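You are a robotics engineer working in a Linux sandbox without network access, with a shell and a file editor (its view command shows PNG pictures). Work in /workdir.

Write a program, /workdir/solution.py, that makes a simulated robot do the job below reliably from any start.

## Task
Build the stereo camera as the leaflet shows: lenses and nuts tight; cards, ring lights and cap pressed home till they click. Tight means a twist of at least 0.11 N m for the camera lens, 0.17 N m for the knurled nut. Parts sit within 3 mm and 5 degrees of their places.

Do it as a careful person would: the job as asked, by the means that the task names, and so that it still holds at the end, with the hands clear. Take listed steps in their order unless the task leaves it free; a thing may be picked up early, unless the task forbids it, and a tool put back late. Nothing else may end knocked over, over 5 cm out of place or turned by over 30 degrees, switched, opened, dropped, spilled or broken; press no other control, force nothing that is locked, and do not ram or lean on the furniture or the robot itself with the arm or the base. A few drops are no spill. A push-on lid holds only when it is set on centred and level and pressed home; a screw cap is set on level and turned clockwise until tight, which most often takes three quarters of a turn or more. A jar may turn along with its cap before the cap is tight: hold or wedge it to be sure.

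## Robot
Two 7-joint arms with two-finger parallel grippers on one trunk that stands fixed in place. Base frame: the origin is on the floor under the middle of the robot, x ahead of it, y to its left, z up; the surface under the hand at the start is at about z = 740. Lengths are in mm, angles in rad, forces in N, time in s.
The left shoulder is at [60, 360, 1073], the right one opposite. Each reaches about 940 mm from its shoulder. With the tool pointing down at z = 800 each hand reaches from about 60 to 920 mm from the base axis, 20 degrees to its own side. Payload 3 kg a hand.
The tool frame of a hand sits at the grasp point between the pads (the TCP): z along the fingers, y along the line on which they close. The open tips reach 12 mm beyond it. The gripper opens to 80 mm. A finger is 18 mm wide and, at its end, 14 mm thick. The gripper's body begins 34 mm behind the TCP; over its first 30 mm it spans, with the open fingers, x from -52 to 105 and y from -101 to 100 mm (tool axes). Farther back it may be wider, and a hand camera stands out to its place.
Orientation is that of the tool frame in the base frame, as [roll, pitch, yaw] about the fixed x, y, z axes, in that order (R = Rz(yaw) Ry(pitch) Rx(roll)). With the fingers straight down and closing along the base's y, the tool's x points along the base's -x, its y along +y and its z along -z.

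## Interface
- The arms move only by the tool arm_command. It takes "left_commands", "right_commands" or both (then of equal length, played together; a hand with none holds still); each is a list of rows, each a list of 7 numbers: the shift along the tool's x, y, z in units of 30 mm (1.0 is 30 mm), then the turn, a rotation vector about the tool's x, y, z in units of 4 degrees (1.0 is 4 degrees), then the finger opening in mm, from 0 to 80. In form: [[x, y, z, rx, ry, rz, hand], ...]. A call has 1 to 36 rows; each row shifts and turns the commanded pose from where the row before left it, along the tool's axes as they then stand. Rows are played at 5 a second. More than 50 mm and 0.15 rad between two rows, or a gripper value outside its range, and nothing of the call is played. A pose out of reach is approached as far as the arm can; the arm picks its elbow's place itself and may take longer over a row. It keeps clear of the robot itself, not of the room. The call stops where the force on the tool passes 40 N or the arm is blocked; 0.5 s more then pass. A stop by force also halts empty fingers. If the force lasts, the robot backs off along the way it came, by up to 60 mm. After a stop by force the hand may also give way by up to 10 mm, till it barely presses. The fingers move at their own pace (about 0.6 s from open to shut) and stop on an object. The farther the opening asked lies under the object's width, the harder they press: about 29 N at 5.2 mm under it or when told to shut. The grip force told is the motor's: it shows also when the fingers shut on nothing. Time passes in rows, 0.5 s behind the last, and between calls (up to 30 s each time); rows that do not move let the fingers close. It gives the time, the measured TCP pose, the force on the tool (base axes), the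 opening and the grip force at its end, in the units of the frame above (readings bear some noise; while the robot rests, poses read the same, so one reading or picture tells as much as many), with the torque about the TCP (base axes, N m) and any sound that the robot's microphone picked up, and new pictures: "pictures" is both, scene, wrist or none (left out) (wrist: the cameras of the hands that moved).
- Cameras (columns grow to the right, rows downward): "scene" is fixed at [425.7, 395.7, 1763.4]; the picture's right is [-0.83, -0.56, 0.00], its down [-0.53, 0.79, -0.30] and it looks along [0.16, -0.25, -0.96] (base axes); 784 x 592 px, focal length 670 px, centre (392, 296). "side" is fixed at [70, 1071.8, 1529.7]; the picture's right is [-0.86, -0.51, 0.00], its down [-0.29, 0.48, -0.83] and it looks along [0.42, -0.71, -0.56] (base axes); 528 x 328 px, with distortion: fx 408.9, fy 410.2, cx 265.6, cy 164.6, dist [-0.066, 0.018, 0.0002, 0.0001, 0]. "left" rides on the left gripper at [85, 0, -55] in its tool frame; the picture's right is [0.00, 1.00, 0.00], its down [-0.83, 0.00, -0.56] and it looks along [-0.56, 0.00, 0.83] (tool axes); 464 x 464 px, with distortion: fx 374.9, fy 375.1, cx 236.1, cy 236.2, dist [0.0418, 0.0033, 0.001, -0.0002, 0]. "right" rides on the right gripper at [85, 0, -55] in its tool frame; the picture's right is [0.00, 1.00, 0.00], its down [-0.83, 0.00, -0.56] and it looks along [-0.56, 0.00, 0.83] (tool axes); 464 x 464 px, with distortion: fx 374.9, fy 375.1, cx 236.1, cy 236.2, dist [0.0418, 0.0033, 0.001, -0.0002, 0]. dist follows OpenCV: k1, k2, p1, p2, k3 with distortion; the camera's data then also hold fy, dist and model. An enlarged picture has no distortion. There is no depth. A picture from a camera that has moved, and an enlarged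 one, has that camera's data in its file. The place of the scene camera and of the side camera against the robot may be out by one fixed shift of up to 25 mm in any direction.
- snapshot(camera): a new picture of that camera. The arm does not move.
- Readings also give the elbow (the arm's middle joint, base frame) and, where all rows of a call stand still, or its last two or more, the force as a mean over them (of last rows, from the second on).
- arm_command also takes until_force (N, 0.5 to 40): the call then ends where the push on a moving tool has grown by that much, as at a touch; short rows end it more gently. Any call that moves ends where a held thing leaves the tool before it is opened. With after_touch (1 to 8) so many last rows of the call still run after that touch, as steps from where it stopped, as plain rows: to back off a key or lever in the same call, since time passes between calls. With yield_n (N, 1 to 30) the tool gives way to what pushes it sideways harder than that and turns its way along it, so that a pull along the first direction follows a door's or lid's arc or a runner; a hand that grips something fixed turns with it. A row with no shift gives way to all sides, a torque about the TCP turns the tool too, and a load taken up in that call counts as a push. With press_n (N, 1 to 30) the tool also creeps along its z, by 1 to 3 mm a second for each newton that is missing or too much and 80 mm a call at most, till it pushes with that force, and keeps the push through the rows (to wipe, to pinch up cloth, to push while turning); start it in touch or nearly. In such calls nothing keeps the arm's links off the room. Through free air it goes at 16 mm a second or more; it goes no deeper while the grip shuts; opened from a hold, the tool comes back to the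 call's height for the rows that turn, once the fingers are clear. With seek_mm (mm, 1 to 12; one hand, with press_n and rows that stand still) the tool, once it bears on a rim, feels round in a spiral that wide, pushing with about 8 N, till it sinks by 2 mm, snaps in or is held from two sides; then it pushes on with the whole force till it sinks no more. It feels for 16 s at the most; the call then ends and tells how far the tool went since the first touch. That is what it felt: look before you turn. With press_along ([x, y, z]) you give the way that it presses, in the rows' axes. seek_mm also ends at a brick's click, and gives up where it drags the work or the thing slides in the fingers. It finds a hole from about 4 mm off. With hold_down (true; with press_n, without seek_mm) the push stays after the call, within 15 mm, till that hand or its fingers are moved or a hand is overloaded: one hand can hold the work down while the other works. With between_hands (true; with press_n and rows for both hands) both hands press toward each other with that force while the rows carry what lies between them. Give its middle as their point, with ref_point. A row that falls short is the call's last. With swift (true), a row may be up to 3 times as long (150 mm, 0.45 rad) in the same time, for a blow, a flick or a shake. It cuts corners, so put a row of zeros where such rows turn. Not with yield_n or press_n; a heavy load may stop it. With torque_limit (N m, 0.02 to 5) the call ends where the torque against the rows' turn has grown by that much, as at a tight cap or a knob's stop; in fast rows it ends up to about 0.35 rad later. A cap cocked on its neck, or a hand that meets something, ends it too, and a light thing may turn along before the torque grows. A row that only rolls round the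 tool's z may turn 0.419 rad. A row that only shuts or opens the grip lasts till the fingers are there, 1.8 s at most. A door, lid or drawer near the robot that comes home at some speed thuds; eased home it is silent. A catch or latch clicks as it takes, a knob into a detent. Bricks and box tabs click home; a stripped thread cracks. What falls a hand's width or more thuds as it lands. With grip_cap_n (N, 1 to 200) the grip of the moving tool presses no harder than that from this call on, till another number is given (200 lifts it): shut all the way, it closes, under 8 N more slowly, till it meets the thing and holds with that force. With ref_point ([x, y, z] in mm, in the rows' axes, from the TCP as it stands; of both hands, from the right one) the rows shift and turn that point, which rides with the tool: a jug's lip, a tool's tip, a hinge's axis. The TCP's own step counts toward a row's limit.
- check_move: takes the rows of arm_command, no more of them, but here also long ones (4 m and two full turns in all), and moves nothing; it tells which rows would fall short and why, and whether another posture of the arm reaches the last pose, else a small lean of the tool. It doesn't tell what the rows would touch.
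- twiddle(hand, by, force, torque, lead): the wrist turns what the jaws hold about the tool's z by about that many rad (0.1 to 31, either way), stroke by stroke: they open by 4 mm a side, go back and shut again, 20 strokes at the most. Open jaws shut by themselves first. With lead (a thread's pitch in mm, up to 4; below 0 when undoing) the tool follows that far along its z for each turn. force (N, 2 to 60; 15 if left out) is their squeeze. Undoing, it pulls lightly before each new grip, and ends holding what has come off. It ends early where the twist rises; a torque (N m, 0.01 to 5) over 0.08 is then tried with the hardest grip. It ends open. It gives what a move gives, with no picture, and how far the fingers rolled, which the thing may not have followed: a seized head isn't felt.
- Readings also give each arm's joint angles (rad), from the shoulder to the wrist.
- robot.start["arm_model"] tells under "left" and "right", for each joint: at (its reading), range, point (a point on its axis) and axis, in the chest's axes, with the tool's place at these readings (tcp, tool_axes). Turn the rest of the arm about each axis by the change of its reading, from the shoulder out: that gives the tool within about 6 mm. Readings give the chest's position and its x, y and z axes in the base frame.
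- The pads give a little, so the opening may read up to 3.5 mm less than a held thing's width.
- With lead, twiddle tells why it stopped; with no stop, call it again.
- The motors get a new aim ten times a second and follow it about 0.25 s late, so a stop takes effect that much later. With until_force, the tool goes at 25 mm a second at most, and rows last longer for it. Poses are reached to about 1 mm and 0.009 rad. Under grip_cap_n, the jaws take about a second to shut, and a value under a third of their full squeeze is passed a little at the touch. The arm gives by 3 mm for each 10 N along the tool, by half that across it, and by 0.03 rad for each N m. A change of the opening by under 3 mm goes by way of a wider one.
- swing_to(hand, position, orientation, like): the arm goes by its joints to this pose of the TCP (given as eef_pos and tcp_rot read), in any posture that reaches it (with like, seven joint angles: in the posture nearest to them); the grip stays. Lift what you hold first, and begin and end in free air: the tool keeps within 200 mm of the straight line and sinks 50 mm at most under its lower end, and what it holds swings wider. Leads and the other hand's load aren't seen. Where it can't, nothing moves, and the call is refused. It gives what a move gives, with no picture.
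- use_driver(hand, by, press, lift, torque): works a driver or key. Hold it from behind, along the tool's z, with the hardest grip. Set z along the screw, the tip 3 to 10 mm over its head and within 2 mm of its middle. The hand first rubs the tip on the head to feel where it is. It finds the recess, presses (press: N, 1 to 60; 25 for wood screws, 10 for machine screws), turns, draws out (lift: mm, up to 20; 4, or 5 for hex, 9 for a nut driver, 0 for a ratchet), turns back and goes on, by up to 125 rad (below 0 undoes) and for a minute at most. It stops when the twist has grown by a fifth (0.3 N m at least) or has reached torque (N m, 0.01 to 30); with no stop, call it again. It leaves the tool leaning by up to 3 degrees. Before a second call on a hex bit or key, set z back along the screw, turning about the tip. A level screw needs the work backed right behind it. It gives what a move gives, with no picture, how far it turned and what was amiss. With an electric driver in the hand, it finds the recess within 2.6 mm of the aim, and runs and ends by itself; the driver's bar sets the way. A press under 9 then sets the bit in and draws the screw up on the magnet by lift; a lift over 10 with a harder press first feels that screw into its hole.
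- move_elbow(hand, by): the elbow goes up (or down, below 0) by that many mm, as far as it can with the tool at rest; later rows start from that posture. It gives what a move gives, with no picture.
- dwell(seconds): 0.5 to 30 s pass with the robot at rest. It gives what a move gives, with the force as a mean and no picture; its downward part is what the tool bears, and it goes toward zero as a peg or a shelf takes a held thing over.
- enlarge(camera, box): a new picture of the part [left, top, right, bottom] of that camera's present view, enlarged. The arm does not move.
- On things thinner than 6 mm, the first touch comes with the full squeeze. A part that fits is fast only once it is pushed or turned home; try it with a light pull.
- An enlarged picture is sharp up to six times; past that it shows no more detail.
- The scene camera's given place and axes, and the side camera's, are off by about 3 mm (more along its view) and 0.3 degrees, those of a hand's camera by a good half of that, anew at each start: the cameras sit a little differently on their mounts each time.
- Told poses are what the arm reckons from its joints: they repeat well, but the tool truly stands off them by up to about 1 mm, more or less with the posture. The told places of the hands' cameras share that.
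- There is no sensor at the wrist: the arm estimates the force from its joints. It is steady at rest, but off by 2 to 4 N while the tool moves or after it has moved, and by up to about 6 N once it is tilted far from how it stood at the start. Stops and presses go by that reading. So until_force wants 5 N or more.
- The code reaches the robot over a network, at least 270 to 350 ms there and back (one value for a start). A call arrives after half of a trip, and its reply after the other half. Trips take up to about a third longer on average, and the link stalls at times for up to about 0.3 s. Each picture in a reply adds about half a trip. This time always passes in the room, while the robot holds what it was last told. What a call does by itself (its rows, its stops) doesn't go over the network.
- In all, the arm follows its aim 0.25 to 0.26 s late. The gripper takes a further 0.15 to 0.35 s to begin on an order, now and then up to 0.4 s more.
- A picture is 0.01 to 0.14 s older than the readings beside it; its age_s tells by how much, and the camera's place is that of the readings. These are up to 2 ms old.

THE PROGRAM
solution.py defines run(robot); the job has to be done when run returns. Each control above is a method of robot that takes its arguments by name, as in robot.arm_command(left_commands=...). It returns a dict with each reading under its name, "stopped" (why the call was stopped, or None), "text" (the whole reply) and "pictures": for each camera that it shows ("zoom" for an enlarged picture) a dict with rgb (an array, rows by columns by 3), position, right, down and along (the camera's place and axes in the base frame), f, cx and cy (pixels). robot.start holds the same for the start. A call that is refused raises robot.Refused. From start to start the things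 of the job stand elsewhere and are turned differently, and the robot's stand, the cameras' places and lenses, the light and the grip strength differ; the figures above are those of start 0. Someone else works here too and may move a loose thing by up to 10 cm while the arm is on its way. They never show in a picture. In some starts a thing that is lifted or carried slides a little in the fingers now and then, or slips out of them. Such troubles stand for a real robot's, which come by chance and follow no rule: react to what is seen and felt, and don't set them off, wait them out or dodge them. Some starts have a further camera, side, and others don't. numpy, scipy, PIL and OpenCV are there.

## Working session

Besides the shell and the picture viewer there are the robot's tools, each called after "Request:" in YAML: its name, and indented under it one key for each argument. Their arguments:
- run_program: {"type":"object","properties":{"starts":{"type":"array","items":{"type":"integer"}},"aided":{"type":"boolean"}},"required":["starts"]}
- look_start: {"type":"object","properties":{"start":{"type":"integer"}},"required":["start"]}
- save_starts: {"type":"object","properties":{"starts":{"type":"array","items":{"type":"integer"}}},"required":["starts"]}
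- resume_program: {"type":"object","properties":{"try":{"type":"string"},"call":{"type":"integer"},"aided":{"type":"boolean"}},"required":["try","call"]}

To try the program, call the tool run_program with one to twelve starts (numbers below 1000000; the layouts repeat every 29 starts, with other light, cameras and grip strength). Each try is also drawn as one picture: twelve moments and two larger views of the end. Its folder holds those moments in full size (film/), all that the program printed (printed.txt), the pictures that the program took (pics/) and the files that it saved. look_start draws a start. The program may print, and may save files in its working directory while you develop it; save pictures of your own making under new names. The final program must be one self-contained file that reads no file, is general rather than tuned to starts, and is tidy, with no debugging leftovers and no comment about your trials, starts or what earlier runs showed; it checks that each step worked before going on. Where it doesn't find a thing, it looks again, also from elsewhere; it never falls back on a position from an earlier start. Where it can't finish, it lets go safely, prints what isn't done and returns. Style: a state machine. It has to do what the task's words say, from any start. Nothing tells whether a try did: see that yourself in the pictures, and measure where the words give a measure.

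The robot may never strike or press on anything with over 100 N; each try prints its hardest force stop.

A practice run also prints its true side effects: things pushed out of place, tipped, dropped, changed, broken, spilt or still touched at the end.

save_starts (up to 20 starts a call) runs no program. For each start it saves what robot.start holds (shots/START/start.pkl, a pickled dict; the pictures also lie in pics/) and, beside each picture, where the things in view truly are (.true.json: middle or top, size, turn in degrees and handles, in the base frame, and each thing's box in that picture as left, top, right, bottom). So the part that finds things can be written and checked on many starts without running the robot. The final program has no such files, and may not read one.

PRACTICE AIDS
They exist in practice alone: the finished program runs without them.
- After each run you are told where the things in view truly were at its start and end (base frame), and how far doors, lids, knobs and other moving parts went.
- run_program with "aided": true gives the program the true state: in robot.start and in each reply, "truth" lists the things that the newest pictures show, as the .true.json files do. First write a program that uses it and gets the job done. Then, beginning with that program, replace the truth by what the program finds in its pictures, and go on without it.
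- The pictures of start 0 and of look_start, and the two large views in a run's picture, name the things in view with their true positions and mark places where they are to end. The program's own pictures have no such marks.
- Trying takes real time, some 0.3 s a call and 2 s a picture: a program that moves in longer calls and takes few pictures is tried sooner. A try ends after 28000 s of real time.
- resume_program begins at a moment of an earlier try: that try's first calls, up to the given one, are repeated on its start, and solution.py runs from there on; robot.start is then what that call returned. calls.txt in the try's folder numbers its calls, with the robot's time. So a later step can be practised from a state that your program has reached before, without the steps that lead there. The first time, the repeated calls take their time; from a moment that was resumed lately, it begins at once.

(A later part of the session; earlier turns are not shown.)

```bash
cd /workdir && cat src/f_build.py
```

```text
# ---------------------------------------------------------------------------------------------
# The state machine
# ---------------------------------------------------------------------------------------------

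SEARCH_ORDER = ('hood', 'leaflet', 'green card', 'blue card', 'holder', 'ring light', 'projector',
                'cube', 'filter', 'cap', 'nut', 'lens')
HOLDER_FLOOR = TABLE + 5
CLEAR_HEIGHT = TABLE + 92       # above any loose part
SEATED = 2.2                    # how far from home a part may be seen and count as there
MOST_SETBACKS, MOST_CHOICES = 16, 50    # for one step

# Where to try a card's slot, along and across it.
TAPS = [(1.6, 0), (-1.6, 0), (0, 1.4), (0, -1.4), (1.6, 1.4), (-1.6, -1.4), (1.6, -1.4),
        (-1.6, 1.4), (3.2, 0), (-3.2, 0)]

# Where the hands look from, as [x, y, z, yaw, tilt]: first from the robot's side, then from others.
FIRST_VIEWS = {
    'left': [(620, 480, 1150, 0, 20), (740, 300, 1100, 0, 0), (620, 180, 1150, 0, 20)],
    'right': [(620, -340, 1150, 0, 20), (740, -160, 1100, 0, 0), (620, -100, 1150, 0, 20)],
}
OTHER_VIEWS = {
    'left': [(720, 620, 1060, 30, 15), (790, 380, 1060, -90, 15), (770, 160, 1060, -90, 15),
             (520, 200, 1060, -90, 25)],
    'right': [(720, -400, 1060, -30, 15), (790, -300, 1060, 90, 15), (770, -130, 1060, 90, 15),
              (520, -150, 1060, 90, 25)],
}


class Builder:
    """Works through the leaflet. Each state is a method that returns the next one."""

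    def __init__(self, robot):
        self.robot = robot
        self.arms = [Arm(robot, 'left'), Arm(robot, 'right')]
        self.base, self.mounted, self.loose, self.fixtures = None, [], [], {}
        self.tabletop, self.mirages = None, []
        self.move, self.stale = None, False
        self.begin_step()

    def begin_step(self):
        self.setbacks, self.choices, self.failed = 0, 0, []
        self.watchful, self.fastened = True, False

    def run(self):
        state = self.survey
        while state and self.setbacks <= MOST_SETBACKS + 3:
            try:
                state = state()
            except (Setback, self.robot.Refused, ValueError) as trouble:
                print(f'Setback: {trouble}')
                self.setbacks += 1
                state = self.recover
        for kind, _ in STEPS[len(self.mounted):]:
            print(f'Not done: {kind}')

    @property
    def assembly(self):
        return [self.base] + self.mounted if self.base else []

    @property
    def scene(self):
        return self.assembly + self.loose + list(self.fixtures.values())

    @property
    def missing(self):
        """The kinds of the parts that are still to be fitted and are not on the map."""
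        wanted = Counter(kind for kind, _ in STEPS[len(self.mounted):])
        return list((wanted - Counter(thing.kind for thing in self.loose)).elements())

    def seat(self):
        """Where the part of the present step belongs, judged from the part that takes it."""
        kind, along = step = STEPS[len(self.mounted)]
        seat = nominal_seat(self.base, step)
        host = self.host(seat)
        seat.position[:2] = host.to_room([0 if host.kind == 'cube' else along, 0, 0])[:2]
        return seat

    def host(self, seat):
        return min((thing for thing in self.assembly if thing.kind == SEATINGS[seat.kind].host),
                   key=lambda thing: np.linalg.norm(thing.position - seat.position))

    # ----- Getting about -----

    def clear_height(self, arm, poses):
        """The least height of the TCP at which hand and load clear everything at these poses."""
        load = [arm.load.outline(10.0)] if arm.load else []
        points = np.vstack([BODY_POINTS, finger_points(round(arm.opening))] + load)
        poses = np.array([at_height(pose, 0) for pose in poses])
        height = (24 if arm.load else 16) - Ground(self.scene).headroom(poses, points, 18).min()
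        if arm.load and self.move.is_on_the_spot:
            return height
        return max(height, CLEAR_HEIGHT - TABLE - BARE_TABLE.headroom(poses, points, 2).min())

    def travel(self, arm, goal):
        """Takes a hand over everything to a pose, or as far down toward it as is clear."""
        for other in self.arms:
            if other is not arm or arm.winding.max() > WOUND and not arm.load:
                self.park(other)
        self.cross(arm, goal)

    def cross(self, arm, goal):
        pace, goal = LADEN if arm.load else SWIFT, np.array(goal, float)
        goal = arm.drawn_in([at_height(goal, max(goal[2], self.clear_height(arm, [goal])))])[0]
        start, change = arm.pose, goal - arm.pose
        count = 1 + int(max(np.linalg.norm(change[:2]) / pace[0],
                            np.linalg.norm(change[3:]) / pace[1]))
        first = at_height(start, max(start[2], min(goal[2], CLEAR_HEIGHT)))
        path = np.linspace(first, goal, 3 * count + 1)
        path[:, 2] = np.maximum(path[:, 2], self.clear_height(arm, arm.drawn_in(path)))
        if path[0, 2] > start[2] + 1:
            arm.to_height(path[0, 2], LADEN if arm.load else STEADY).wait()
        for pose in arm.drawn_in(path[3::3]):
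            arm.to(pose, (1.4 * pace[0], pace[1] + 0.1))
        if path[-1, 2] > goal[2] + 1:
            arm.wait().to(goal, STEADY)
        arm.wait().play(swift=pace is SWIFT)
        if np.abs(arm.measured - goal).max() > 3:
            arm.to(goal).wait().play()
        if np.abs(arm.measured - goal).max() > 6:
            self.failed.append((arm, goal))
            raise OutOfReach(f'the {arm.side} arm fell short')

    def park(self, arm):
        rest = np.array([420, 570 * arm.sign, FREE_AIR, 0, 0, 0])
        if np.abs(arm.pose - rest).max() > 10:
            with suppress(Setback):
                self.cross(arm, rest)
        if np.abs(arm.pose - rest).max() > 10 or (arm.winding > [WOUND, 0.75, 0.75]).any():
            arm.unwind(rest)

    # ----- Looking -----

    def look_from(self, arm, pose):
        """A picture from a pose, or from as near to it as the arm gets."""
        with suppress(OutOfReach):
            self.travel(arm, pose)
        return arm.look()

    def observe(self, arm):
        """Takes a picture, and notes if it shows something near the hand that is not on the map."""
        view = arm.look()
        if self.watchful:
            survey = Survey([view])
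            for thing in self.scene + ([arm.held] if arm.load else []):
                survey.explain(thing, 10.0)
            strange = survey.share(set(HUES) - {'table', 'blue'}, TABLE + 10) > 0.8
            near = np.linalg.norm(GRID - arm.pose[:2], axis=2) < 220
            strange = (strange & near & self.tabletop).astype(np.uint8)
            self.stale |= bool(cv2.erode(strange, np.ones((4, 4), np.uint8)).any())
        return view

    def locate_assembly(self, view, seat, load=()):
        """Fits what is built so far, above all around a seat."""
        level = slide(Z, TABLE - self.base.position[2])
        rest = without(self.scene, *self.assembly) + list(load)
        trials = [(level, on_table(self.base, 4, 1), 0), (level, on_table(self.base, 10, 3), 0.05)]
        _, group = best_fit([view], self.assembly, rest, trials, seat.position)
        ways = on_table(self.base, 1, 0.5) + [slide(Z, 0.7)]
        score, count = fit([view], group, rest, ways, False, seat.position)
        if score < 0.35 or count < 40:
            raise Setback('the base is not where it was')
        self.base, *self.mounted = group
        host = self.host(seat)
        if host is not self.base:
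            ways = [slide(X, 0.4), slide(Y, 0.4), swivel(Z, 0.2)]
            fit([view], [host], self.assembly + rest, ways, False, seat.position)

    def measure_load(self, arm, view):
        """Fits the held part, to learn how it lies in the fingers, in which it may have slid."""
        part, (along, across, _) = arm.held, turn(Z, arm.pose[3]).T
        lever = part.position - arm.measured[:3]

        def trial(drop, swing, sideways, upward, degrees, handicap):
            twist = slide(turn(across, swing) @ lever - lever - drop * Z, 1) + swivel(across, swing)
            ways = [slide(along, sideways), slide(Z, upward), swivel(across, degrees),
                    slide(across, 0.7)]
            return twist, ways + ([] if part.looks_round else [swivel(Z, 0.5)]), handicap

        trials = [trial(0, 0, 0.8, 0.4, 0.3, 0), trial(0, 0, 2, 0.7, 2, 0.1)]
        for drop in np.arange(6, min(part.corners()[:, 2].max() - arm.pose[2] + 18, 27), 9):
            trials += [trial(drop, 0, 1, 2.5, 3, 0.15), trial(drop, 0, 1.5, 2.5, 6, 0.25)]
        if self.move.retries:
            trials += [trial(0, swing, 2, 2, 3, 0.15) for swing in (-18, -9, 9, 18)]
        score, (part,) = best_fit([view], [part], self.scene, trials)
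        if score > 0.3:
            rise = part.position[2] - arm.held.position[2]
            part.position[2] -= rise * (0 < rise < 3)   # the arm knows heights better than that
            arm.load = in_tool(part, arm.measured)

    def search(self, views, faintest):
        """Brings the map up to date. Tells whether it then has the base and all the parts."""
        survey = Survey(views)
        self.tabletop = survey.tabletop if self.tabletop is None else self.tabletop
        if not self.find_assembly(survey):
            return False
        for thing in self.assembly:
            survey.explain(thing)
        self.loose = [thing for thing in self.loose
                      if thing.certainty == GUESSED or survey.still_shows(thing, self.scene)]
        for thing in self.loose:
            survey.explain(thing)
        for kind in SEARCH_ORDER:
            (self.find_standing if kind in SEATINGS else self.find_fixture)(survey, kind)
        for kind in self.missing:
            if kind == self.seat().kind or sum(mirage.kind == kind for mirage in self.mirages) < 2:
                merit, guess = likeliest_place(kind, views, self.scene, self.tabletop, self.mirages)
                self.loose += [guess] if merit > faintest else []
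        return not self.missing

    def find_assembly(self, survey):
        """Looks for what is built so far, both where it was and where its colours show."""
        anchor = next((thing for thing in self.mounted if thing.kind == 'hood'), self.base)
        model = (standing(anchor.kind, 0, 0, 0, anchor.position[2]) if anchor
                 else standing('base', 0, 0))
        found = [thing for sure, thing in survey.find(model, 1, []) if sure > 0.4]
        if not self.mounted:
            self.base = found[0] if found else self.base
            return bool(found)
        views = {survey.best_view(thing, self.loose) for thing in [anchor] + found}
        twists = [np.r_[(thing.position - anchor.position)[:2], 0, 0, 0, 0]
                  + swivel(Z, wrap(thing.yaw - anchor.yaw, SYMMETRY[anchor.kind]))
                  for thing in [anchor] + found]
        score, group = best_fit(list(views), self.assembly, [],
                                [(twist, on_table(anchor, 5, 2), 0) for twist in twists])
        if score > 0.35:
            self.base, *self.mounted = group
        return score > 0.35

    def find_standing(self, survey, kind):
        """Looks for missing parts that stand. Once one may have fallen, that is only a guess."""
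        model = standing(kind, 0, 0, 0, HOLDER_FLOOR if 'card' in kind else TABLE)
        for sure, thing in survey.find(model, self.missing.count(kind), self.scene):
            if sure * credit(thing.middle, kind, self.mirages) > (0.5 if self.move else 0.28):
                thing.certainty = GUESSED if self.move else PRESUMED
                self.loose.append(thing)
                survey.explain(thing)

    def find_fixture(self, survey, kind):
        """Notes the leaflet, or the holder that the cards stand in."""
        cards = [thing.position[:2] for thing in self.loose if 'card' in thing.kind]
        if kind not in self.fixtures:
            if kind == 'leaflet' and (board := survey.leaflet()):
                self.fixtures[kind] = board
            gap = cards[1] - cards[0] if len(cards) == 2 else np.zeros(2)
            if kind == 'holder' and 45 < np.linalg.norm(gap) < 75:
                yaw = np.degrees(np.arctan2(gap[1], gap[0]))
                self.fixtures[kind] = standing(kind, *np.mean(cards, 0), yaw)
        if kind in self.fixtures:
            survey.explain(self.fixtures[kind], 4.0)

    def strike_off(self, thing):
        self.loose = without(self.loose, thing)
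        self.mirages.append(thing)
        raise Setback(f'the {thing.kind} is not where it was thought to be')

    # ----- States that find out what to do -----

    def survey(self):
        views = []
        for places, faintest in ((FIRST_VIEWS, 0.3), (OTHER_VIEWS, 0.02)):
            views += [self.look_from(arm, [*place, 0])
                      for arm in self.arms for place in places[arm.side]]
            if self.search(views, faintest):
                break
        self.stale = False
        if not self.base:
            raise Setback('the base is nowhere to be seen')
        return self.calibrate

    def calibrate(self):
        """Each hand looks at the base from three sides to learn how its camera sits."""
        for arm in self.arms[::-1]:
            if arm.mount is None:
                place, bearing = self.base.position[:2], arm.bearing(self.base.position)
                views = [self.look_from(arm, [*place, 900, bearing + twist, 0, 0])
                         for twist in (0, 80, -80)]
                mount, score, misfit = calibrate(views, self.base, self.scene)
                if score < 0.3 or misfit > 0.9:
                    raise Setback('the base is not where it was')
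                arm.mount = mount
        return self.choose

    def choose(self):
        self.choices += 1
        if len(self.mounted) == len(STEPS) or self.choices > MOST_CHOICES:
            return self.finish
        if self.stale or any(thing.certainty == GUESSED for thing in self.assembly):
            self.watchful = False
            return self.survey
        if any(thing.certainty == GUESSED for thing in self.loose):
            return self.examine
        move = Planner(self.arms, self.assembly, self.loose, list(self.fixtures.values()),
                       self.tabletop, self.failed).next_move(self.seat())
        if not move:
            raise Setback(f'there is no way to fetch a {self.seat().kind}')
        self.move = move
        return self.sight if move.is_step and move.part.kind == 'hood' else self.approach

    def examine(self):
        """Looks at a part from three sides to tell how it lies."""
        guess = next(thing for thing in self.loose if thing.certainty == GUESSED)
        arm = min(self.arms, key=lambda arm: np.linalg.norm(arm.shoulder - guess.middle))
        is_far = np.linalg.norm((arm.shoulder - guess.middle)[:2]) > 760
        middle, spread = (0, 55) if is_far else (np.mean(arm.twist_range), 115)
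< truncated lines 307-315 >
...    sure, part = identify(guess, views, without(self.scene, guess), self.tabletop)
        seat = self.seat()
        if sure < (0.35 if has_entered(part, seat) else 0.5):
            self.strike_off(guess)
        self.loose.remove(guess)
        if has_entered(part, seat):
            is_fast = self.fastened or part.kind not in THREADS and not SEATINGS[part.kind].clicks
            if is_fast and part.position[2] - seat.position[2] < SEATED:
                return self.tick_off
            part = seat.placed([*seat.position[:2], part.position[2]], seat.axes)
        part.certainty = EXAMINED
        self.loose.append(part)
        return self.choose

    # ----- States that move a part -----

    def sight(self):
        """The hood hides the base from the hand that holds it, so that hand looks beforehand."""
        arm = self.move.arm
        self.travel(arm, at_height(self.move.place, 900))
        self.locate_assembly(self.observe(arm), self.move.target)
        self.move.target = self.seat()
        return self.approach

    def approach(self):
        """Looks at the part from just above it, and takes aim."""
        move, arm, is_long = self.move, self.move.arm, self.move.part.is_long
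        arm.opening = min(move.width + (LOOSE if move.is_resumed else WIDE), 80)
        self.travel(arm, [*move.pick[:2], move.pick[2] + (90 if is_long else 60), move.pick[3],
                          max(move.pick[4], -26), move.pick[5]])
        view, part = self.observe(arm), move.part.copy()
        score, count = fit([view], [part], without(self.scene, move.part),
                           on_table(part, 4, 2 if is_long else 5))
        if score < 0.25 and move.part.certainty == PRESUMED:
            self.strike_off(move.part)
        if score < (0.55 if move.part.certainty == PRESUMED else 0.3) or count < 25:
            self.failed.append((arm, move.pick))
            move.part.certainty = GUESSED
        if self.stale or move.part.certainty == GUESSED:
            return self.choose
        swing = Rotation.from_matrix(part.axes @ move.part.axes.T).as_rotvec(degrees=True)[2]
        move.pick = turned_about(move.pick, move.part.middle, swing)
        move.pick[:3] += part.middle - move.part.middle
        move.part.position, move.part.axes = part.position, part.axes
        for pose in [move.pick] + ([move.place] if abs(move.place[4]) > 28 else []):
            if not arm.reaches([at_height(pose, arm.pose[2]), pose]):
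                self.failed.append((arm, pose))
                return self.choose
        return self.grasp

    def grasp(self):
        move, arm = self.move, self.move.arm
        short = move.pick - slide(tool_axes(move.pick)[:, 2], 7 * move.part.is_long)
        arm.to_over(short, move.part.corners()[:, 2].max() + 20 - short[2])
        arm.to(short, GUARDED).to(move.pick, GUARDED)
        is_stopped = arm.play(until_force=10) and arm.pose[2] > move.pick[2] + 2
        if not is_stopped:
            arm.grip(move.width + move.squeeze).wait().play(grip_cap_n=200)
        if is_stopped or not arm.grips(move.width):
            self.failed.append((arm, move.pick))
            move.part.certainty = GUESSED
            raise Setback(f'the fingers did not get hold of the {move.part.kind}')
        if move.is_drag:
            return self.drag
        arm.load, self.fastened = in_tool(move.part, at_height(move.pick, arm.measured[2])), False
        self.loose = without(self.loose, move.part)
        self.base = None if move.part is self.base else self.base
        if move.is_resumed:
            return self.fasten
        arm.to_height(arm.pose[2] + 14, (7, 2))
        return self.carry

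    def drag(self):
        """Slides the camera without lifting it, and has the table looked over afterward."""
        move, arm = self.move, self.move.arm
        start = arm.measured
        arm.to(np.r_[move.place[:2], arm.pose[2:]], GUARDED).wait().play(until_force=20)
        for thing in self.assembly:
            thing.position[:2] += (arm.measured - start)[:2]
        self.open_hand()
        self.cross(arm, arm.pose)
        return self.survey

    def carry(self):
        move, arm = self.move, self.move.arm
        self.travel(arm, move.place)
        self.check_hold(arm)
        if not move.is_tumble:
            view = self.observe(arm)
            self.measure_load(arm, view)
            if move.is_step and arm.load.kind != 'hood':
                self.locate_assembly(view, move.target, [arm.held])
                move.target = self.seat()
        return self.set_down

    def check_hold(self, arm):
        if not arm.grips(self.move.width):
            raise Setback(f'the {self.move.part.kind} has left the fingers')

    def set_down(self):
        """Lowers the part by touch, and feels for the opening if it lands on the rim."""
        move, arm = self.move, self.move.arm
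        kind = move.part.kind
        is_slotted = move.is_step or 'card' in kind and not move.is_tumble
        seating = SEATINGS[kind] if is_slotted else Seating(0, 0, 9)
        goal = move.place.copy() if move.is_tumble else arm.pose_for(move.target, move.place)
        if move.is_step:
            goal[2] += TABLE - self.base.position[2] + (kind in THREADS and THREADS[kind].travel)
        arm.clicked = False
        arm.to_over(goal, 70 if kind == 'hood' else seating.depth + 24)
        if is_slotted:
            arm.grip(move.width + FIRM).play()
        if not arm.to(at_height(goal, goal[2] + seating.depth + 6), GUARDED).play(until_force=9):
            arm.to(at_height(arm.pose + goal - arm.measured, arm.pose[2] - 2), CREEP)

        def is_in():
            return arm.clicked or arm.measured[2] - goal[2] < seating.entered

        for force in (6, 12):
            arm.to_height(goal[2] - 0.3 * force - 3, CREEP).play(until_force=force)
            if is_in():
                break
        if is_slotted and not is_in():
            self.feel_for_opening(arm, is_in)
        self.check_hold(arm)
        if not is_in():
            raise Setback(f'the {kind} does not go in')
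        return self.fasten if move.is_step else self.put_down

    def feel_for_opening(self, arm, is_in):
        """Seeks the opening for a part that has landed on its rim."""
        kind, centre = arm.load.kind, arm.pose
        if 'card' in kind:          # rubbing on the rim would swivel it in the fingers
            for tap in TAPS:
                above = centre + slide(turn(Z, centre[3]) @ [*tap, 3], 1)
                arm.to_height(above[2], CREEP).to(above, CREEP).wait()
                arm.to_height(centre[2] - 8, CREEP).play(until_force=7)
                if is_in():
                    break
        elif kind in THREADS:       # a harder push would drag the base
            for phase in np.linspace(0, np.pi, 30):
                arm.to(centre + 2 * np.sin(phase) * slide(turn(Z, 458 * phase) @ X, 1))
            arm.wait(3).play(press_n=3)
        else:
            arm.wait(3).play(press_n=9, seek_mm=3)

    def let_go(self, part, certainty):
        """Takes a part off the hand's account and puts it on the map."""
        self.move.arm.load, part.certainty = None, certainty
        if part.kind == 'base':
            self.base = part
        else:
            self.loose.append(part)

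    def open_hand(self):
        arm = self.move.arm
        arm.grip(max(self.move.width + LOOSE, arm.opening)).wait()
        arm.to_height(arm.pose[2] + 24, (8, 2))

    def put_down(self):
        move, arm = self.move, self.move.arm
        if move.is_tumble:
            self.let_go(move.target, GUESSED)
        else:
            held, floor = arm.held, move.target.position[2]
            self.let_go(standing(held.kind, *held.position[:2], held.yaw, floor), PRESUMED)
        self.open_hand()
        self.cross(arm, arm.pose)
        return self.choose

    # ----- States that fasten a part in its seat -----

    def fasten(self):
        move, arm = self.move, self.move.arm
        if move.part.kind in THREADS:
            return self.start_thread
        home = arm.pose_for(move.target, arm.pose)[2]
        self.let_go(move.target, GUESSED)
        clicks = SEATINGS[move.part.kind].clicks
        if clicks or move.is_resumed:
            arm.grip(move.width + FIRM).to_height(home - 8, CREEP).play(until_force=18)
        self.open_hand()
        return self.push_home if clicks and not arm.clicked else self.inspect

    def push_home(self):
        """Presses on a part with the fingertips, where the grip was too weak to make it click."""
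        move, arm = self.move, self.move.arm
        tip = tool_axes(move.place) @ [-9 * np.sign(round(move.place[4])), 0, 12]
        top = at_height(move.target.position, move.target.corners()[:, 2].max())
        touch = np.r_[top - tip, move.place[3:]]
        above = at_height(touch, touch[2] + 23)
        arm.to_height(above[2]).grip(move.width - 24).to(above).play()
        self.fastened = arm.to_height(touch[2] - 14, CREEP).play(until_force=30)
        arm.to(above, (8, 2))
        return self.inspect

    def start_thread(self):
        """Turns the part under a light push, swaying a little so that it finds the thread."""
        move, arm = self.move, self.move.arm
        thread, start, centre = THREADS[move.part.kind], arm.pose, arm.held.position
        for index, angle in enumerate(np.linspace(0, thread.stroke, 7)[1:]):
            sway = slide([np.cos(2.2 * index), np.sin(2.2 * index), 0], 0.8 * (index < 5))
            arm.to(turned_about(start, centre, -angle) + sway, (5, 8))
        arm.play(press_n=4)
        self.check_hold(arm)
        move.target.position[:2] = arm.held.position[:2]
        self.let_go(move.target, GUESSED)
        move.place = GRIPS[move.part.kind][0].pose(move.target, move.place[3], thread.tilt)
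        move.place[2] += thread.travel - 1
        arm.grip(move.width + LOOSE).to(screwed(move.place, thread.stroke)).play()
        return self.ratchet if thread.tilt else self.spin

    def spin(self):
        """Screws a part home with the wrist alone."""
        arm, thread = self.move.arm, THREADS[self.move.part.kind]
        for _ in range(3):
            if arm.twiddle(by=12, force=15, torque=thread.torque, lead=thread.pitch):
                self.fastened = True
                self.open_hand()
                return self.inspect
        raise Setback(f'the {self.move.part.kind} does not get tight')

    def ratchet(self):
        """Runs a part down its thread in short strokes of a leaning hand, which clears the hood."""
        move, arm, thread = self.move, self.move.arm, THREADS[self.move.part.kind]
        turns = (move.part.position[2] - move.target.position[2] if move.is_resumed
                 else thread.travel) / thread.pitch
        for _ in range(int(360 * turns / thread.stroke / 3)):
            for _ in range(3):
                arm.grip(move.width + LOOSE).to(move.place, STROKE).grip(move.width + GENTLE)
                arm.to(screwed(move.place, thread.stroke), STROKE).wait()
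            arm.play(swift=True)
            self.check_hold(arm)
        return self.tighten

    def tighten(self):
        """Goes on in firm strokes that begin slowly, till two of them have met the full twist.

        In some postures the arm does not feel the twist. A part whose height was measured before
        it was taken up again has then had two turns to spare, and the pads have slipped on it.
        """
        move, arm, thread = self.move, self.move.arm, THREADS[self.move.part.kind]
        place, met = at_height(move.place, move.place[2] - 3), 0
        for _ in range(11):
            arm.grip(move.width + LOOSE).to(place, STROKE).wait().play(swift=True)
            arm.grip(0).wait().play(grip_cap_n=31)
            self.check_hold(arm)
            is_tight = arm.to(screwed(place, 21), CREEP).wait().play(torque_limit=thread.torque)
            arm.to(screwed(place, 36 if is_tight else thread.stroke), GUARDED).wait().play()
            met += is_tight
            if met == 2:
                break
        if met < 2 and not move.is_resumed:
            raise Setback(f'the {move.part.kind} does not get tight')
        self.fastened = True
        self.open_hand()
        return self.inspect

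    def inspect(self):
        """Looks whether the part sits where it should. If in doubt, it is left to be examined."""
        move, arm = self.move, self.move.arm
        self.cross(arm, [*move.place[:2], move.place[2] + (95 if move.part.kind == 'hood' else 60),
                         move.place[3], max(move.place[4], -26), 0])
        view = self.observe(arm)
        if move.part.kind != 'hood':
            self.locate_assembly(view, move.target)
        part, across = self.seat(), turn(Z, arm.pose[3])[:, 1]
        ways = [slide(Z, 3), slide(across, 1)]
        score, _ = fit([view], [part], without(self.scene, move.target), ways)
        is_seen_home = score > 0.5 and abs(part.position[2] - self.seat().position[2]) < SEATED
        if not is_seen_home and not (SEATINGS[part.kind].clicks and arm.clicked):
            return self.choose
        self.loose.remove(move.target)
        return self.tick_off

    def tick_off(self):
        self.mounted.append(self.seat())
        self.mirages = []
        self.begin_step()
        return self.choose

    # ----- States for when something goes wrong, and for the end -----

    def recover(self):
        """Tries again with what is still held, or puts it back and looks the table over."""
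        move = self.move
        for arm in self.arms:
            arm.rows = []
            arm.take_bearings()
            if arm.load and arm.grips(move.width):
                if self.setbacks > MOST_SETBACKS:
                    return self.finish
                is_futile = arm.had_mishap or arm.load.kind == 'hood'
                move.retries = max(move.retries + 1, MOST_RETRIES * is_futile)
                if move.retries == MOST_RETRIES:
                    self.failed.append((arm, move.place))
                    self.move, self.stale = move.undone(), True
                arm.to_height(arm.pose[2] + 15, (5, 2))
                if arm.winding.max() > WOUND:
                    arm.unwind(arm.pose)
                return self.carry
            arm.load = None
            if arm.opening < arm.reading('grip_width') + 4:
                arm.grip(arm.reading('grip_width') + LOOSE).wait()
            arm.to_height(max(arm.pose[2], self.clear_height(arm, [arm.pose])), (15, 2)).play()
        return self.survey if self.setbacks <= MOST_SETBACKS else self.finish

    def finish(self):
        """Sets down whatever is still held, and takes both hands clear."""
        for arm in self.arms:
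            if arm.load:
                arm.to_height(TABLE, GUARDED).play(until_force=8)
                self.let_go(arm.held, GUESSED)
                self.open_hand()
        for arm in self.arms:
            self.park(arm)


def run(robot):
    Builder(robot).run()
```

```bash
cd /workdir && cat src/e_plan.py
```

```text
# ---------------------------------------------------------------------------------------------
# Planning
# ---------------------------------------------------------------------------------------------

@dataclass(frozen=True)
class Grip:
    """A way to hold a part."""
    width: float                # between the pads
    tips: float                 # height of the fingertips above its foot
    period: float = 15          # the hand may be turned by any multiple of this
    across: float = 0           # yaw of the hand against the part
    tilts: tuple = (0, 10, -10, 18, -18, 26, -26, 33, -33)

    def pose(self, thing, yaw, tilt):
        drop = 12 * np.cos(np.radians(tilt)) + 9 * abs(np.sin(np.radians(tilt)))
        return np.array([*thing.position[:2], thing.position[2] + self.tips + drop, yaw, tilt, 0])


@dataclass(frozen=True)
class Seating:
    """How a kind of part goes into the camera."""
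    height: float               # of its foot above the table once it is home
    depth: float                # how far above that it may first bear on a rim
    entered: float = 2.5        # within this of home, it has passed that rim
    host: str = 'base'          # what it sits in
    clicks: bool = False


@dataclass(frozen=True)
class Thread:
    """How a part is screwed on."""
    travel: float
    pitch: float
    torque: float               # N m to tighten it with
    stroke: float               # degrees that the hand turns from where it sets the part on
    tilt: float


# The first grip seats a part. A second one, by a round top, only moves it about the table.
GRIPS = {
    'base': [Grip(74.8, 4, 180, tilts=(0, 10, -10, 18))],
    'green card': [Grip(9.7, 27, 180, across=90)],
    'blue card': [Grip(9.7, 27, 180, across=90)],
    'projector': [Grip(33.8, 25, 180), Grip(17.8, 47.5)],
    'cube': [Grip(29.7, 13, 90), Grip(28.0, 32)],
    'lens': [Grip(29.2, 20.5)],
    'hood': [Grip(53.8, 53, 180, tilts=(0, 10, 18)), Grip(21.8, 78.8)],
    'nut': [Grip(24.2, 2.5, 10)],
    'filter': [Grip(33.1, 6.5)],
    'ring light': [Grip(53.4, 3.5)],
    'cap': [Grip(29.0, 3)],
}
SEATINGS = {
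    'green card': Seating(12, 10, 7.8, clicks=True),
    'blue card': Seating(12, 10, 7.8, clicks=True),
    'projector': Seating(12, 10),
    'cube': Seating(12, 10),
    'lens': Seating(45, 3, 1.5, 'cube'),
    'hood': Seating(12, 13),
    'nut': Seating(17, 2, 1.2),
    'filter': Seating(90, 6, 2.5, 'hood'),
    'ring light': Seating(90, 6, 4, 'hood', clicks=True),
    'cap': Seating(90, 6, 4, 'hood', clicks=True),
}
THREADS = {'lens': Thread(2.2, 0.75, 0.17, 80, 0), 'nut': Thread(6.0, 1.0, 0.17, 76, -26)}

# The opening asked for, less a part's width. A part that slips from a gentle hold is not shot away.
WIDE, LOOSE, GENTLE, SNUG, FIRM = 13.0, 8.0, -3.4, -5.5, -11.0

MOST_RETRIES = 3                # with a part in hand, before it is taken back

# The leaflet's steps: each part, and its place along the base.
STEPS = [('green card', -37.5), ('blue card', 37.5), ('projector', 0), ('cube', -75), ('cube', 75),
         ('lens', -75), ('lens', 75), ('hood', 0), ('nut', -140), ('nut', 140), ('filter', -75),
         ('filter', 75), ('ring light', -75), ('ring light', 75), ('cap', 0)]


def skin(solids, step):
    """Points spread over the faces of some blocks."""
    points = []
    for solid in solids:
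        ticks = [np.linspace(-1, 1, int(2 * half / step) + 2) for half in solid.half]
        grid = np.array(list(product(*ticks)))
        points.append(solid.centre + grid[np.abs(grid).max(1) == 1] * solid.half)
    return np.vstack(points)


BODY_POINTS = skin(HAND_BODY, 20.0)
WRIST_POINTS = 62 * spread_directions(50)
WRIST_SWEEP = skin([block('hand', 240, 240, -141, -140)], 40.0)     # if it may hang to either side


@lru_cache(None)
def finger_points(opening):
    return skin(fingers(min(opening, 80)), 9.0)


class Ground:
    """A map of how high things stand on the table."""
    PITCH, CORNER, SHAPE = 2.0, np.array([200.0, -800.0]), (550, 900)

    def __init__(self, things):
        self.heights = np.full(self.SHAPE, TABLE, np.float32)
        hulls = [thing.to_room(solid.corners()) for thing in things for solid in thing.solids]
        for hull in sorted(hulls, key=lambda points: points[:, 2].max()):
            cells = np.rint((hull[:, :2] - self.CORNER) / self.PITCH).astype(np.int32)
            outline = cv2.convexHull(cells[:, ::-1].copy())
            cv2.fillConvexPoly(self.heights, outline, hull[:, 2].max())
        self.widened = {}

    def cells(self, points):
        index = np.rint((points[..., :2] - self.CORNER) / self.PITCH).astype(int)
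        return index[..., 0].clip(0, self.SHAPE[0] - 1), index[..., 1].clip(0, self.SHAPE[1] - 1)

    def above(self, points, pad):
        """How far points are above all that is within `pad` of them."""
        if pad not in self.widened:
            size = 2 * round(pad / self.PITCH) + 1
            disc = cv2.getStructuringElement(cv2.MORPH_ELLIPSE, (size, size))
            self.widened[pad] = cv2.dilate(self.heights, disc)
        return points[..., 2] - self.widened[pad][self.cells(points)]

    def headroom(self, poses, points, pad):
        """For each pose, how far the lowest of these points of the tool is above the things."""
        points = poses[:, None, :3] + points @ tool_axes(poses).transpose(0, 2, 1)
        return self.above(points, pad).min(1)

    def shortfall(self, poses, opening):
        """How much higher each pose has to be for the hand to just clear everything."""
        return np.maximum(1.5 - self.headroom(poses, finger_points(opening), 2),
                          4.5 - self.headroom(poses, BODY_POINTS, 6))

    def elbow_room(self, tabletop):
        """For each cell, how far it is from any thing and from the table's edge."""
        outline = cv2.convexHull(np.column_stack(self.cells(GRID[tabletop])[::-1]).astype(np.int32))
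        free = cv2.fillConvexPoly(np.zeros(self.SHAPE, np.uint8), outline, 1)
        free[self.heights > TABLE + 1] = 0
        return cv2.distanceTransform(free, cv2.DIST_L2, 5) * self.PITCH


BARE_TABLE = Ground([])


def nominal_seat(base, step):
    kind, along = step
    return Thing(kind, base.to_room([along, 0, SEATINGS[kind].height]), base.axes)


def has_entered(part, seat):
    """Whether a part is in its seat, though perhaps not yet home."""
    play, lean, offset = (THREADS[seat.kind].travel, 15, 5) if seat.kind in THREADS else (0, 5, 3)
    off = part.position - seat.position
    return (part.kind == seat.kind and part.lean < lean and np.linalg.norm(off[:2]) < offset
            and -3 < off[2] < SEATINGS[seat.kind].entered + play
            and abs(wrap(part.yaw - seat.yaw, SYMMETRY.get(seat.kind, 1))) < 6)


@dataclass(eq=False)
class Move:
    """One arm takes a part to a target: a seat in the camera, or a free place on the table."""
    arm: Arm
    width: float
    part: Thing
    pick: np.ndarray
    target: Thing
    place: np.ndarray
    cost: float
    is_step: bool = False
    is_tumble: bool = False     # the part is put down as planned and left to settle
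    is_resumed: bool = False    # the part is in its seat already
    is_drag: bool = False       # the whole camera slides along with the part
    retries: int = 0

    @property
    def squeeze(self):
        return FIRM if self.part.is_long or self.is_drag else SNUG if self.part.lean > 4 else GENTLE

    @property
    def is_on_the_spot(self):
        return self.is_tumble and np.linalg.norm((self.place - self.pick)[:2]) < 40

    def undone(self):
        """The move that takes the part back to where it came from."""
        return Move(self.arm, self.width, self.part, self.place, self.part, self.pick, 0,
                    is_tumble=self.part.lean > 4, retries=MOST_RETRIES)


def cheapest(moves):
    return min(filter(None, moves), key=lambda move: move.cost, default=None)


# A part that lies on its side or upside down is taken with the hand tilted one way and put down
# with it tilted the other way. That turns it by a quarter, less a little that it falls by itself.

PICK_TILTS = (-38, -34, -30, -22, -12, 0, 12, 24, 36, 46, 51, 56, 62)
FALLS = (0, 4.5, 9)
RIMS = {'green card': 0, 'blue card': 0, 'projector': 5, 'cube': 11, 'lens': 7, 'nut': 5,
        'filter': 14, 'ring light': 24, 'cap': 12}      # how far from its axis both ends are solid


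@dataclass
class Pinch:
    """Two opposite sides of a part that the pads can close on, as the part lies."""
    width: float
    closing: np.ndarray
    face: np.ndarray            # the direction of a face that lies between these sides
    touch: np.ndarray           # points, midway between the sides, where they can be touched
    centre: np.ndarray
    wall: tuple = (0, 0, 0)     # the direction of a face at the centre that bars the fingers


@dataclass
class Turning:
    """A way to take a part as it lies, and the tilt at which to put it down with `up` on top."""
    arm: Arm
    width: float
    pick: np.ndarray
    tilt: float
    up: np.ndarray              # in the part's axes
    cost: float


def quarters(up):
    """How many quarter turns a part with this side up is from standing."""
    return round(1 - up[2])


def pinches(part):
    along, body = part.axes[:, 2], part.body
    level = unit(np.cross(along, Z)) if 1 < part.lean < 179 else part.axes[:, 0]
    steps = np.linspace(-1, 1, 17)[:, None]
    centre = part.to_room(body.centre)
    spine = centre + steps * body.half[2] * along
    if body.is_round:
        for angle in range(0, 180, 15):
            yield Pinch(2 * body.half[0], turn(along, angle) @ level, along, spine, centre)
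    else:
        for k in (0, 1):
            touch = spine + steps[:, None] * body.half[1 - k] * part.axes[:, 1 - k]
            yield Pinch(2 * body.half[k], part.axes[:, k], along, touch.reshape(-1, 3), centre)
    if part.kind in RIMS:
        up = top_face(part)
        rim = part.middle + RIMS[part.kind] * up
        yield Pinch(2 * part.bounds.half[2], along, up, rim + 2.5 * steps * up, rim)
    if part.kind == 'hood' and part.lean > 45:
        for x, width in ((-75, 41.8), (0, 22.0), (75, 41.8)):
            collar, foot = part.to_room([[x, 0, 81], [x, 0, 78.1]])
            touch = collar + 3 * steps * along
            yield Pinch(width, part.axes[:, 0], along, touch, foot + 2 * Z, wall=along)
        for flange in part.to_room([[-135, 0, 2.5], [135, 0, 2.5]]):
            yield Pinch(5.0, along, top_face(part), flange + 3 * steps * Z, flange)


def pad_overlap(poses, touch):
    """For each pose, over what length the pads lie on the points where a part can be touched."""
    own = np.einsum('npi,nij->npj', touch - poses[:, None, :3], tool_axes(poses))
    on_pad = (np.abs(own[..., 0]) < 8.7) & (own[..., 2] > -7) & (own[..., 2] < 11.7)
    own = np.ma.array(own, mask=np.repeat(~on_pad[..., None], 3, axis=2))
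    return np.linalg.norm((own.max(1) - own.min(1)).filled(0), axis=1)


class Planner:
    """Finds the next move toward getting a part into its seat."""

    def __init__(self, arms, camera, loose, fixtures, tabletop, failed):
        self.arms, self.camera, self.loose, self.fixtures = arms, camera, loose, fixtures
        self.base, self.things = camera[0], loose + camera + fixtures
        self.tabletop, self.failed = tabletop, failed
        self.inland = BARE_TABLE.elbow_room(tabletop)
        self.holds = lru_cache(16)(self._holds)

    def next_move(self, seat):
        return self.part_move(seat) or self.dragging(seat)

    def part_move(self, seat):
        """The next move with the camera standing where it is, unless the base is still bare."""
        things = self.things
        for part in self.loose:
            if has_entered(part, seat):
                return self.resumption(part, seat) or self.righting(part, things, seat)
        for part in self.loose:
            is_on_base = (self.base.distance(part.outline() * [1, 1, 0] + TABLE * Z).min() < 0
                          and part.position[2] > TABLE + 6)
            if part.lean > 4 or is_on_base and part.kind != seat.kind:
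                plan = partial(self.righting, part, seat=seat)
                if move := plan(things) or self.clearing([part], plan):
                    return move
        if self.camera == [self.base] and not np.isfinite(self.base_cost(self.base)):
            return self.base_move()
        parts = [part for part in self.loose if part.kind == seat.kind]
        return (self.forestalling()
                or self.fetch(seat, things)
                or self.clearing([seat] + parts, partial(self.fetch, seat))
                or cheapest(self.righting(part, things, seat) for part in parts
                            if not self.can_pick(part, Ground(without(things, part)))))

    def strain(self, arm, poses, opening, ground, purpose):
        """How awkward each pose is; infinite where it is out of reach or would touch something."""
        stretch, twist, wrist = arm.posture(poses)
        stretch = np.maximum(stretch, arm.posture(poses + 90 * np.eye(6)[2])[0])
        twist = np.abs(twist - np.mean(arm.twist_range))
        costs = (0.003 * poses[:, 4] ** 2 + twist / 300
                 + 0.05 * np.maximum(stretch - 675, 0) + 0.1 * np.maximum(twist - 135, 0))
        for failed_arm, pose in self.failed:
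            costs += 6 * (failed_arm is arm) * (np.abs(poses - pose).max(1) < 25)
        costs[(stretch > FULL_STRETCH - (12 if purpose == 'seat' else 6)) | (twist > 152)] = np.inf
        costs[ground.above(wrist[:, None] + WRIST_POINTS, 18).min(1) < 5] = np.inf
        costs += 12 * (ground.above(wrist[:, None] + 1.5 * WRIST_POINTS, 18).min(1) < 0)
        along = tool_axes(poses)[:, :, 2]
        is_straight = (along[:, :2] * unit(poses[:, :2] - arm.shoulder[:2])).sum(1) > 0.58
        flange = (poses[:, :3] - 207 * along)[is_straight]
        costs[is_straight] += 12 * (ground.above(flange[:, None] + WRIST_SWEEP, 18).min(1) < 0)
        open_ = np.isfinite(costs)
        if open_.any():
            tips, poses = finger_points(opening), poses[open_]
            clear = ((ground.headroom(poses, tips, 2) > -0.5)
                     & (ground.headroom(poses, BODY_POINTS, 6) > 4))
            costs[open_] += (np.where(clear, 0, np.inf)
                             + 2 * (ground.headroom(poses, tips, 8) < -0.5)
                             + 2 * (ground.headroom(poses, BODY_POINTS, 18) < 8))
        return costs

    # ----- Parts that stand -----

    def _holds(self, arm, grip, thing, ground, purpose):
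        """The best poses to 'pick', 'put' or 'seat' a thing, with their costs.

        There is one for each way the thing can lie in the hand: tilt and yaw against the thing.
        """
        thread = THREADS.get(thing.kind) if purpose == 'seat' else None
        stroke = thread.stroke if thread else 0
        yaws = thing.yaw + grip.across + stroke / 2 + np.arange(-720, 720, grip.period)
        yaws = yaws[np.abs(yaws - arm.bearing(thing.position) - np.mean(arm.twist_range)) < 185]
< truncated lines 336-362 >
...t.kind][0].width, part,
                             np.r_[pose[:3] + part.position - seat.position, pose[3:]],
                             seat, pose, cost, is_step=True, is_resumed=True)
                        for cost, arm, pose in self.seatings(seat, ground))

    def transfer(self, part, target, ground, is_step):
        """The best way for one arm to take a part to a target, if there is one."""
        moves, grips = [], GRIPS[part.kind]
        for arm, grip in product(self.arms, grips[:1] if is_step else grips):
            picks = self.holds(arm, grip, part, ground, 'pick')
            places = picks and self.holds(arm, grip, target, ground, 'seat' if is_step else 'put')
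            for lie in picks.keys() & places.keys():
                (pick_cost, pick), (place_cost, place) = picks[lie], places[lie]
                cost = pick_cost + place_cost + 5 * (grip is not grips[0])
                moves.append(Move(arm, grip.width, part, pick, target, place, cost, is_step))
        return cheapest(moves)

    def free_places(self, thing, ground, toward):
        """Places on the table with room for a thing, the handiest first."""
        room, places = ground.elbow_room(self.tabletop), []
        spots = GRID[::6, ::6][self.tabletop[::6, ::6]]
        period = min(SYMMETRY.get(thing.kind, 1), 180)
        for yaw in thing.yaw + np.arange(0, period, 30):
            outline = standing(thing.kind, 0, 0, yaw).outline(12.0)[:, :2]
            margin = room[ground.cells(spots[:, None] + outline)].min(1)
            costs = (np.linalg.norm(spots - toward, axis=1) - 4 * np.minimum(margin, 60)
                     + np.maximum(spots[:, 0] - 740, 0) + 0.2 * abs(wrap(yaw - thing.yaw, period)))
            places += [(costs[k], *spots[k], yaw) for k in np.flatnonzero(margin > 22)]
        return [standing(thing.kind, *place[1:]) for place in sorted(places)[:250]]

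    def relocation(self, thing, rest, toward, follow_up):
        """A move of a thing to a free place, from where `follow_up` gives a finite further cost."""
        ground, moves = Ground(rest), []
        for place in self.free_places(thing, ground, toward):
            move = self.transfer(thing, place, ground, False)
            further = follow_up(place, ground) if move else np.inf
            if np.isfinite(further):
                move.cost += further + 8
                moves.append(move)
                if len(moves) == 6:
                    break
        return cheapest(moves)

    def fetch(self, seat, things):
        """A move that seats a part of the right kind, or hands it to where it can be fetched."""
        def onward(place, ground):
            move = self.transfer(place, seat, ground, True)
            return move.cost if move else np.inf

        parts = [(part, Ground(without(things, part))) for part in things
                 if part.kind == seat.kind and part.lean <= 4 and part in self.loose]
        move = cheapest(self.transfer(part, seat, ground, True) for part, ground in parts)
        if move and move.cost < 15:
            return move
        middle = np.array([560.0, seat.position[1] / 2])
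        return cheapest([move] + [self.relocation(part, without(things, part), middle, onward)
                                  for part, ground in parts if self.seatings(seat, ground)])

    # ----- Making room -----

    def removal(self, thing, spots, things):
        """A move of a thing to a free place well away from some spots."""
        toward = np.array([min(thing.position[0], 680), thing.position[1]])
        return self.relocation(thing, without(things, thing), toward,
                               lambda place, _: 0 if place.distance(spots).min() > 150 else np.inf)

    def clearing(self, hemmed, plan):
        """A move that takes a loose thing away from some others, so that `plan` finds a move."""
        things, spots = self.things, np.array([thing.middle for thing in hemmed])
        near = sorted((thing for thing in self.loose if thing not in hemmed and thing.lean <= 4
                       and 'card' not in thing.kind and thing.distance(spots).min() < 150),
                      key=lambda thing: thing.distance(spots).min() - 2 * thing.bounds.half[2])
        if not near or not plan(without(things, *near)):
            return None
        for blocker in [thing for thing in near if plan(without(things, thing))] + near:
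            if move := self.removal(blocker, spots, things):
                return move
        return None

    def forestalling(self):
        """A move that takes a part away from where the growing camera would hem it in."""
        seats = [nominal_seat(self.base, step) for step in STEPS]
        spots = np.array([seat.position for seat in seats])
        for part in self.loose:
            last = max(k for k, seat in enumerate(seats) if seat.kind == part.kind)
            if (last < len(self.camera) or part.lean > 4 or 'card' in part.kind
                    or part.distance(spots).min() > 150):
                continue
            built = [seat.moved(side * seat.axes[:, 1])
                     for seat in seats[:last] for side in (-8, 8)]
            if self.can_pick(part, BARE_TABLE) and not self.can_pick(part, Ground(built)):
                plan = partial(self.removal, part, spots)
                if move := plan(self.things) or self.clearing([part], plan):
                    return move
        return None

    def base_cost(self, base):
        """How awkward the most demanding steps are with the base standing so."""
        bare = Ground(self.fixtures)
        hooded = Ground(self.fixtures + [nominal_seat(base, ('hood', 0))])
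        return sum(self.seat_cost(nominal_seat(base, step), hooded if step[0] == 'nut' else bare)
                   for step in STEPS if step[0] in ('lens', 'hood', 'nut'))

    def base_move(self):
        """A move of the bare base to where the arms can do every step."""
        return self.relocation(self.base, self.loose + self.fixtures,
                               np.array([620.0, self.base.position[1] / 2]),
                               lambda place, _: self.base_cost(place))

    def dragging(self, seat):
        """A move that slides the camera over the table, to where the work can go on."""
        ground = Ground(self.loose + self.fixtures)
        room = ground.elbow_room(self.tabletop)
        handles = [(thing, Ground(without(self.things, thing))) for thing in self.camera
                   if thing.kind in ('base', 'projector', 'hood')]
        holds = [(arm, handle, *hold) for handle, rest in handles for arm in self.arms
                 for hold in self.holds(arm, GRIPS[handle.kind][0], handle, rest, 'pick').values()]
        for length, angle in product((50, 90, 140), (180, 135, 225, 90, 270, 45, 315, 0)):
            shift = length * turn(Z, angle) @ X
            path = self.base.outline(12.0) + np.linspace(0, shift, 11)[:, None]
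            margins = room[ground.cells(path)].min(1)
            if margins[1:].min() < np.clip(margins[0] - 2, 1, 10) or margins[-1] < 15:
                continue
            moves = []
            for arm, handle, cost, pick in holds:
                width, place = GRIPS[handle.kind][0].width, pick + slide(shift, 1)
                cost += self.strain(arm, place[None], width + LOOSE, ground, 'put')[0]
                moves += [Move(arm, width, handle, pick, handle.moved(shift), place, cost,
                               is_drag=True)] * bool(np.isfinite(cost))
            then = Planner(self.arms, [thing.moved(shift) for thing in self.camera], self.loose,
                           self.fixtures, self.tabletop, self.failed)
            if moves and then.part_move(seat.moved(shift)):
                return cheapest(moves)
        return None

    # ----- Parts that have fallen -----

    def turnings(self, part, ground):
        """The ways to take a part and put it down no farther from standing, the best first."""
        found, now = [], quarters(top_face(part) @ part.axes)
        for pinch, side in product(pinches(part), (1, -1)):
            if pinch.width > 76 or abs(pinch.closing[2]) > 0.5:
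                continue
            closing = side * pinch.closing
            yaw = np.degrees(np.arctan2(-closing[0], closing[1]))
            pose = np.r_[pinch.centre, yaw, 0, np.degrees(np.arcsin(closing[2]))]
            level, flank = tool_axes(pose), np.cross(closing, pinch.face)
            for up in (pinch.face, -pinch.face, flank, -flank):
                angle = np.degrees(np.arctan2(-up @ level[:, 0], -up @ level[:, 2]))
                if quarters(up @ part.axes) < now and abs(angle) < 105 or abs(angle) <= 45:
                    found += self.tiltings(part, ground, pinch, pose, up @ part.axes, angle)
        return sorted(found, key=lambda turning: turning.cost)

    def tiltings(self, part, ground, pinch, pose, up, angle):
        """The pairs of tilts with which one pinch can turn a part by `angle`."""
        is_card = 'card' in part.kind and not quarters(up)
        if any(pinch.wall):     # the part may swivel till the wall meets the fingertips
            pairs = [(tilt, 45 - abs(tilt) / 2) for tilt in PICK_TILTS
                     if abs(tilt) >= 30 and abs(angle) > 45]
        else:
            pairs = product(PICK_TILTS, FALLS if abs(angle) > 45 and not is_card else [0])
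        triples = [(tilt, tilt - angle - np.sign(tilt - angle) * fall, fall)
                   for tilt, fall in pairs]
        triples = [triple for triple in triples if -46 < triple[1] < 70]
        if not triples:
            return []
        first, second, fall = np.transpose(triples)
        poses = pose + np.outer(first, np.eye(6)[4])
        axes, corners = tool_axes(poses), part.corners() - pinch.centre
        too_deep = np.maximum(-30 - (axes[:, :, 2] @ corners.T).min(1), 0)
        poses[:, :3] -= axes[:, :, 2] * too_deep[:, None]
        poses[:, :3] -= np.outer((pinch.wall @ axes @ finger_points(0).T).min(1), pinch.wall)
        landing = np.outer(second, np.eye(6)[4])
        vertical = np.einsum('nij,nj->ni', axes, tool_axes(landing)[:, 2])
        landing[:, 2] = (TABLE + ((poses[:, :3] - pinch.centre) * vertical).sum(1)
                         - (vertical @ corners.T).min(1) - 11 * is_card)
        too_low = BARE_TABLE.shortfall(landing, pinch.width + LOOSE).clip(0)
        poses[:, :3] += vertical * too_low[:, None]
        poses[:, 2] += ground.shortfall(poses, pinch.width + WIDE).clip(0)
        overlap = pad_overlap(poses, pinch.touch)
        lever = np.linalg.norm((pinch.centre - part.middle)[:2])
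        costs = (20 * quarters(up) + 0.5 * fall + 0.003 * second ** 2 + 0.15 * abs(pose[5])
                 + (lever / 35) ** 2 + np.where(overlap > 3, 40 / overlap.clip(1, 14), np.inf))
        found = []
        for arm in self.arms:
            middle = arm.bearing(pose) + np.mean(arm.twist_range)
            picks = poses + np.eye(6)[3] * (middle + wrap(pose[3] - middle) - pose[3])
            strains = costs + self.strain(arm, picks, pinch.width + WIDE, ground, 'pick')
            found += [Turning(arm, pinch.width - 0.2, picks[k], second[k], up, strains[k])
                      for k in np.argsort(strains)[:2] if np.isfinite(strains[k])]
        return found

    def landing(self, turning, part, ground, room):
        """The best places on the table at which a turning can end."""
        arm, pick, load = turning.arm, turning.pick, in_tool(part, turning.pick)
        spots = GRID[::8, ::8][self.tabletop[::8, ::8]]
        spots = np.vstack([pick[:2], spots])
        costs = (np.linalg.norm(spots - pick[:2], axis=1) / 60
                 - room[ground.cells(spots)].clip(0, 90) / 30
                 + np.abs(np.linalg.norm(spots - arm.shoulder[:2], axis=1) - 600).clip(100) / 40)
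        costs[0] -= 2
        costs[self.inland[ground.cells(spots)] < 60] = np.inf
        some = np.argsort(costs)[:16]
        pose = np.array([0, 0, 0, 0, turning.tilt, 0])
        z = TABLE - in_room(load, pose).corners()[:, 2].min()
        poses = np.array([[*spot, z, pick[3] + swing, turning.tilt, 0]
                          for spot in spots[some] for swing in range(-180, 181, 30)])
        costs = (np.repeat(costs[some], 13) + np.abs(poses[:, 3] - pick[3]) / 60 + turning.cost
                 + self.strain(arm, poses, turning.width + LOOSE, ground, 'put'))
        costs[ground.headroom(poses, load.outline(8.0), 12) < -1.5] = np.inf
        if part.is_long:        # it may settle well to one side
            costs += 8 * (ground.headroom(poses, load.outline(20.0), 60) < -1.5)
        moves = []
        each_swing = costs.reshape(-1, 13).argmin(0) * 13 + np.arange(13)
        for k in {*np.argsort(costs)[:3], *each_swing[::2]}:
            held = in_room(load, poses[k])
            moves += [Move(arm, turning.width, part, pick, resting(held, held.axes @ turning.up),
                           poses[k], costs[k], is_tumble=True)] * bool(np.isfinite(costs[k]))
        return moves

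    def slotting(self, turning, part, ground, seat):
        """Moves that turn a card straight into its slot, since it hardly stands by itself."""
        arm, load, poses = turning.arm, in_tool(part, turning.pick), []
        yaw = wrap(seat.yaw - in_room(load, np.array([0, 0, 0, 0, turning.tilt, 0])).yaw)
        for swing in (-360, -180, 0, 180, 360):
            pose = np.array([0, 0, 0, yaw + swing, turning.tilt, 0])
            poses.append(np.r_[seat.position - in_room(load, pose).position, pose[3:]])
        costs = self.strain(arm, np.array(poses), turning.width + LOOSE, ground, 'seat')
        return [Move(arm, turning.width, part, turning.pick, seat, pose, cost, is_step=True)
                for cost, pose in zip(costs + turning.cost - 12, poses) if np.isfinite(cost)]

    def righting(self, part, things, seat):
        """A move that turns a part toward standing, or else takes it to where that can be done."""
        ground = Ground(without(things, part))
        return self.first_turn(part, ground, ground.elbow_room(self.tabletop), seat, 3)

    def first_turn(self, part, ground, room, seat, limit):
        """The first of some moves that stand a part up. It leaves fewer quarters than `limit`."""
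        turnings = self.turnings(part, ground)
        for left in range(limit):
            moves = []
            for turning in [t for t in turnings if quarters(t.up) == left][:8]:
                moves += self.landing(turning, part, ground, room)
                if 'card' in part.kind and part.kind == seat.kind and not left:
                    moves += self.slotting(turning, part, ground, seat)
            for move in sorted(moves, key=lambda move: move.cost):
                if move.is_step or (self.first_turn(move.target, ground, room, seat, left) if left
                                    else self.can_pick(move.target, ground)):
                    return move
        return None
```

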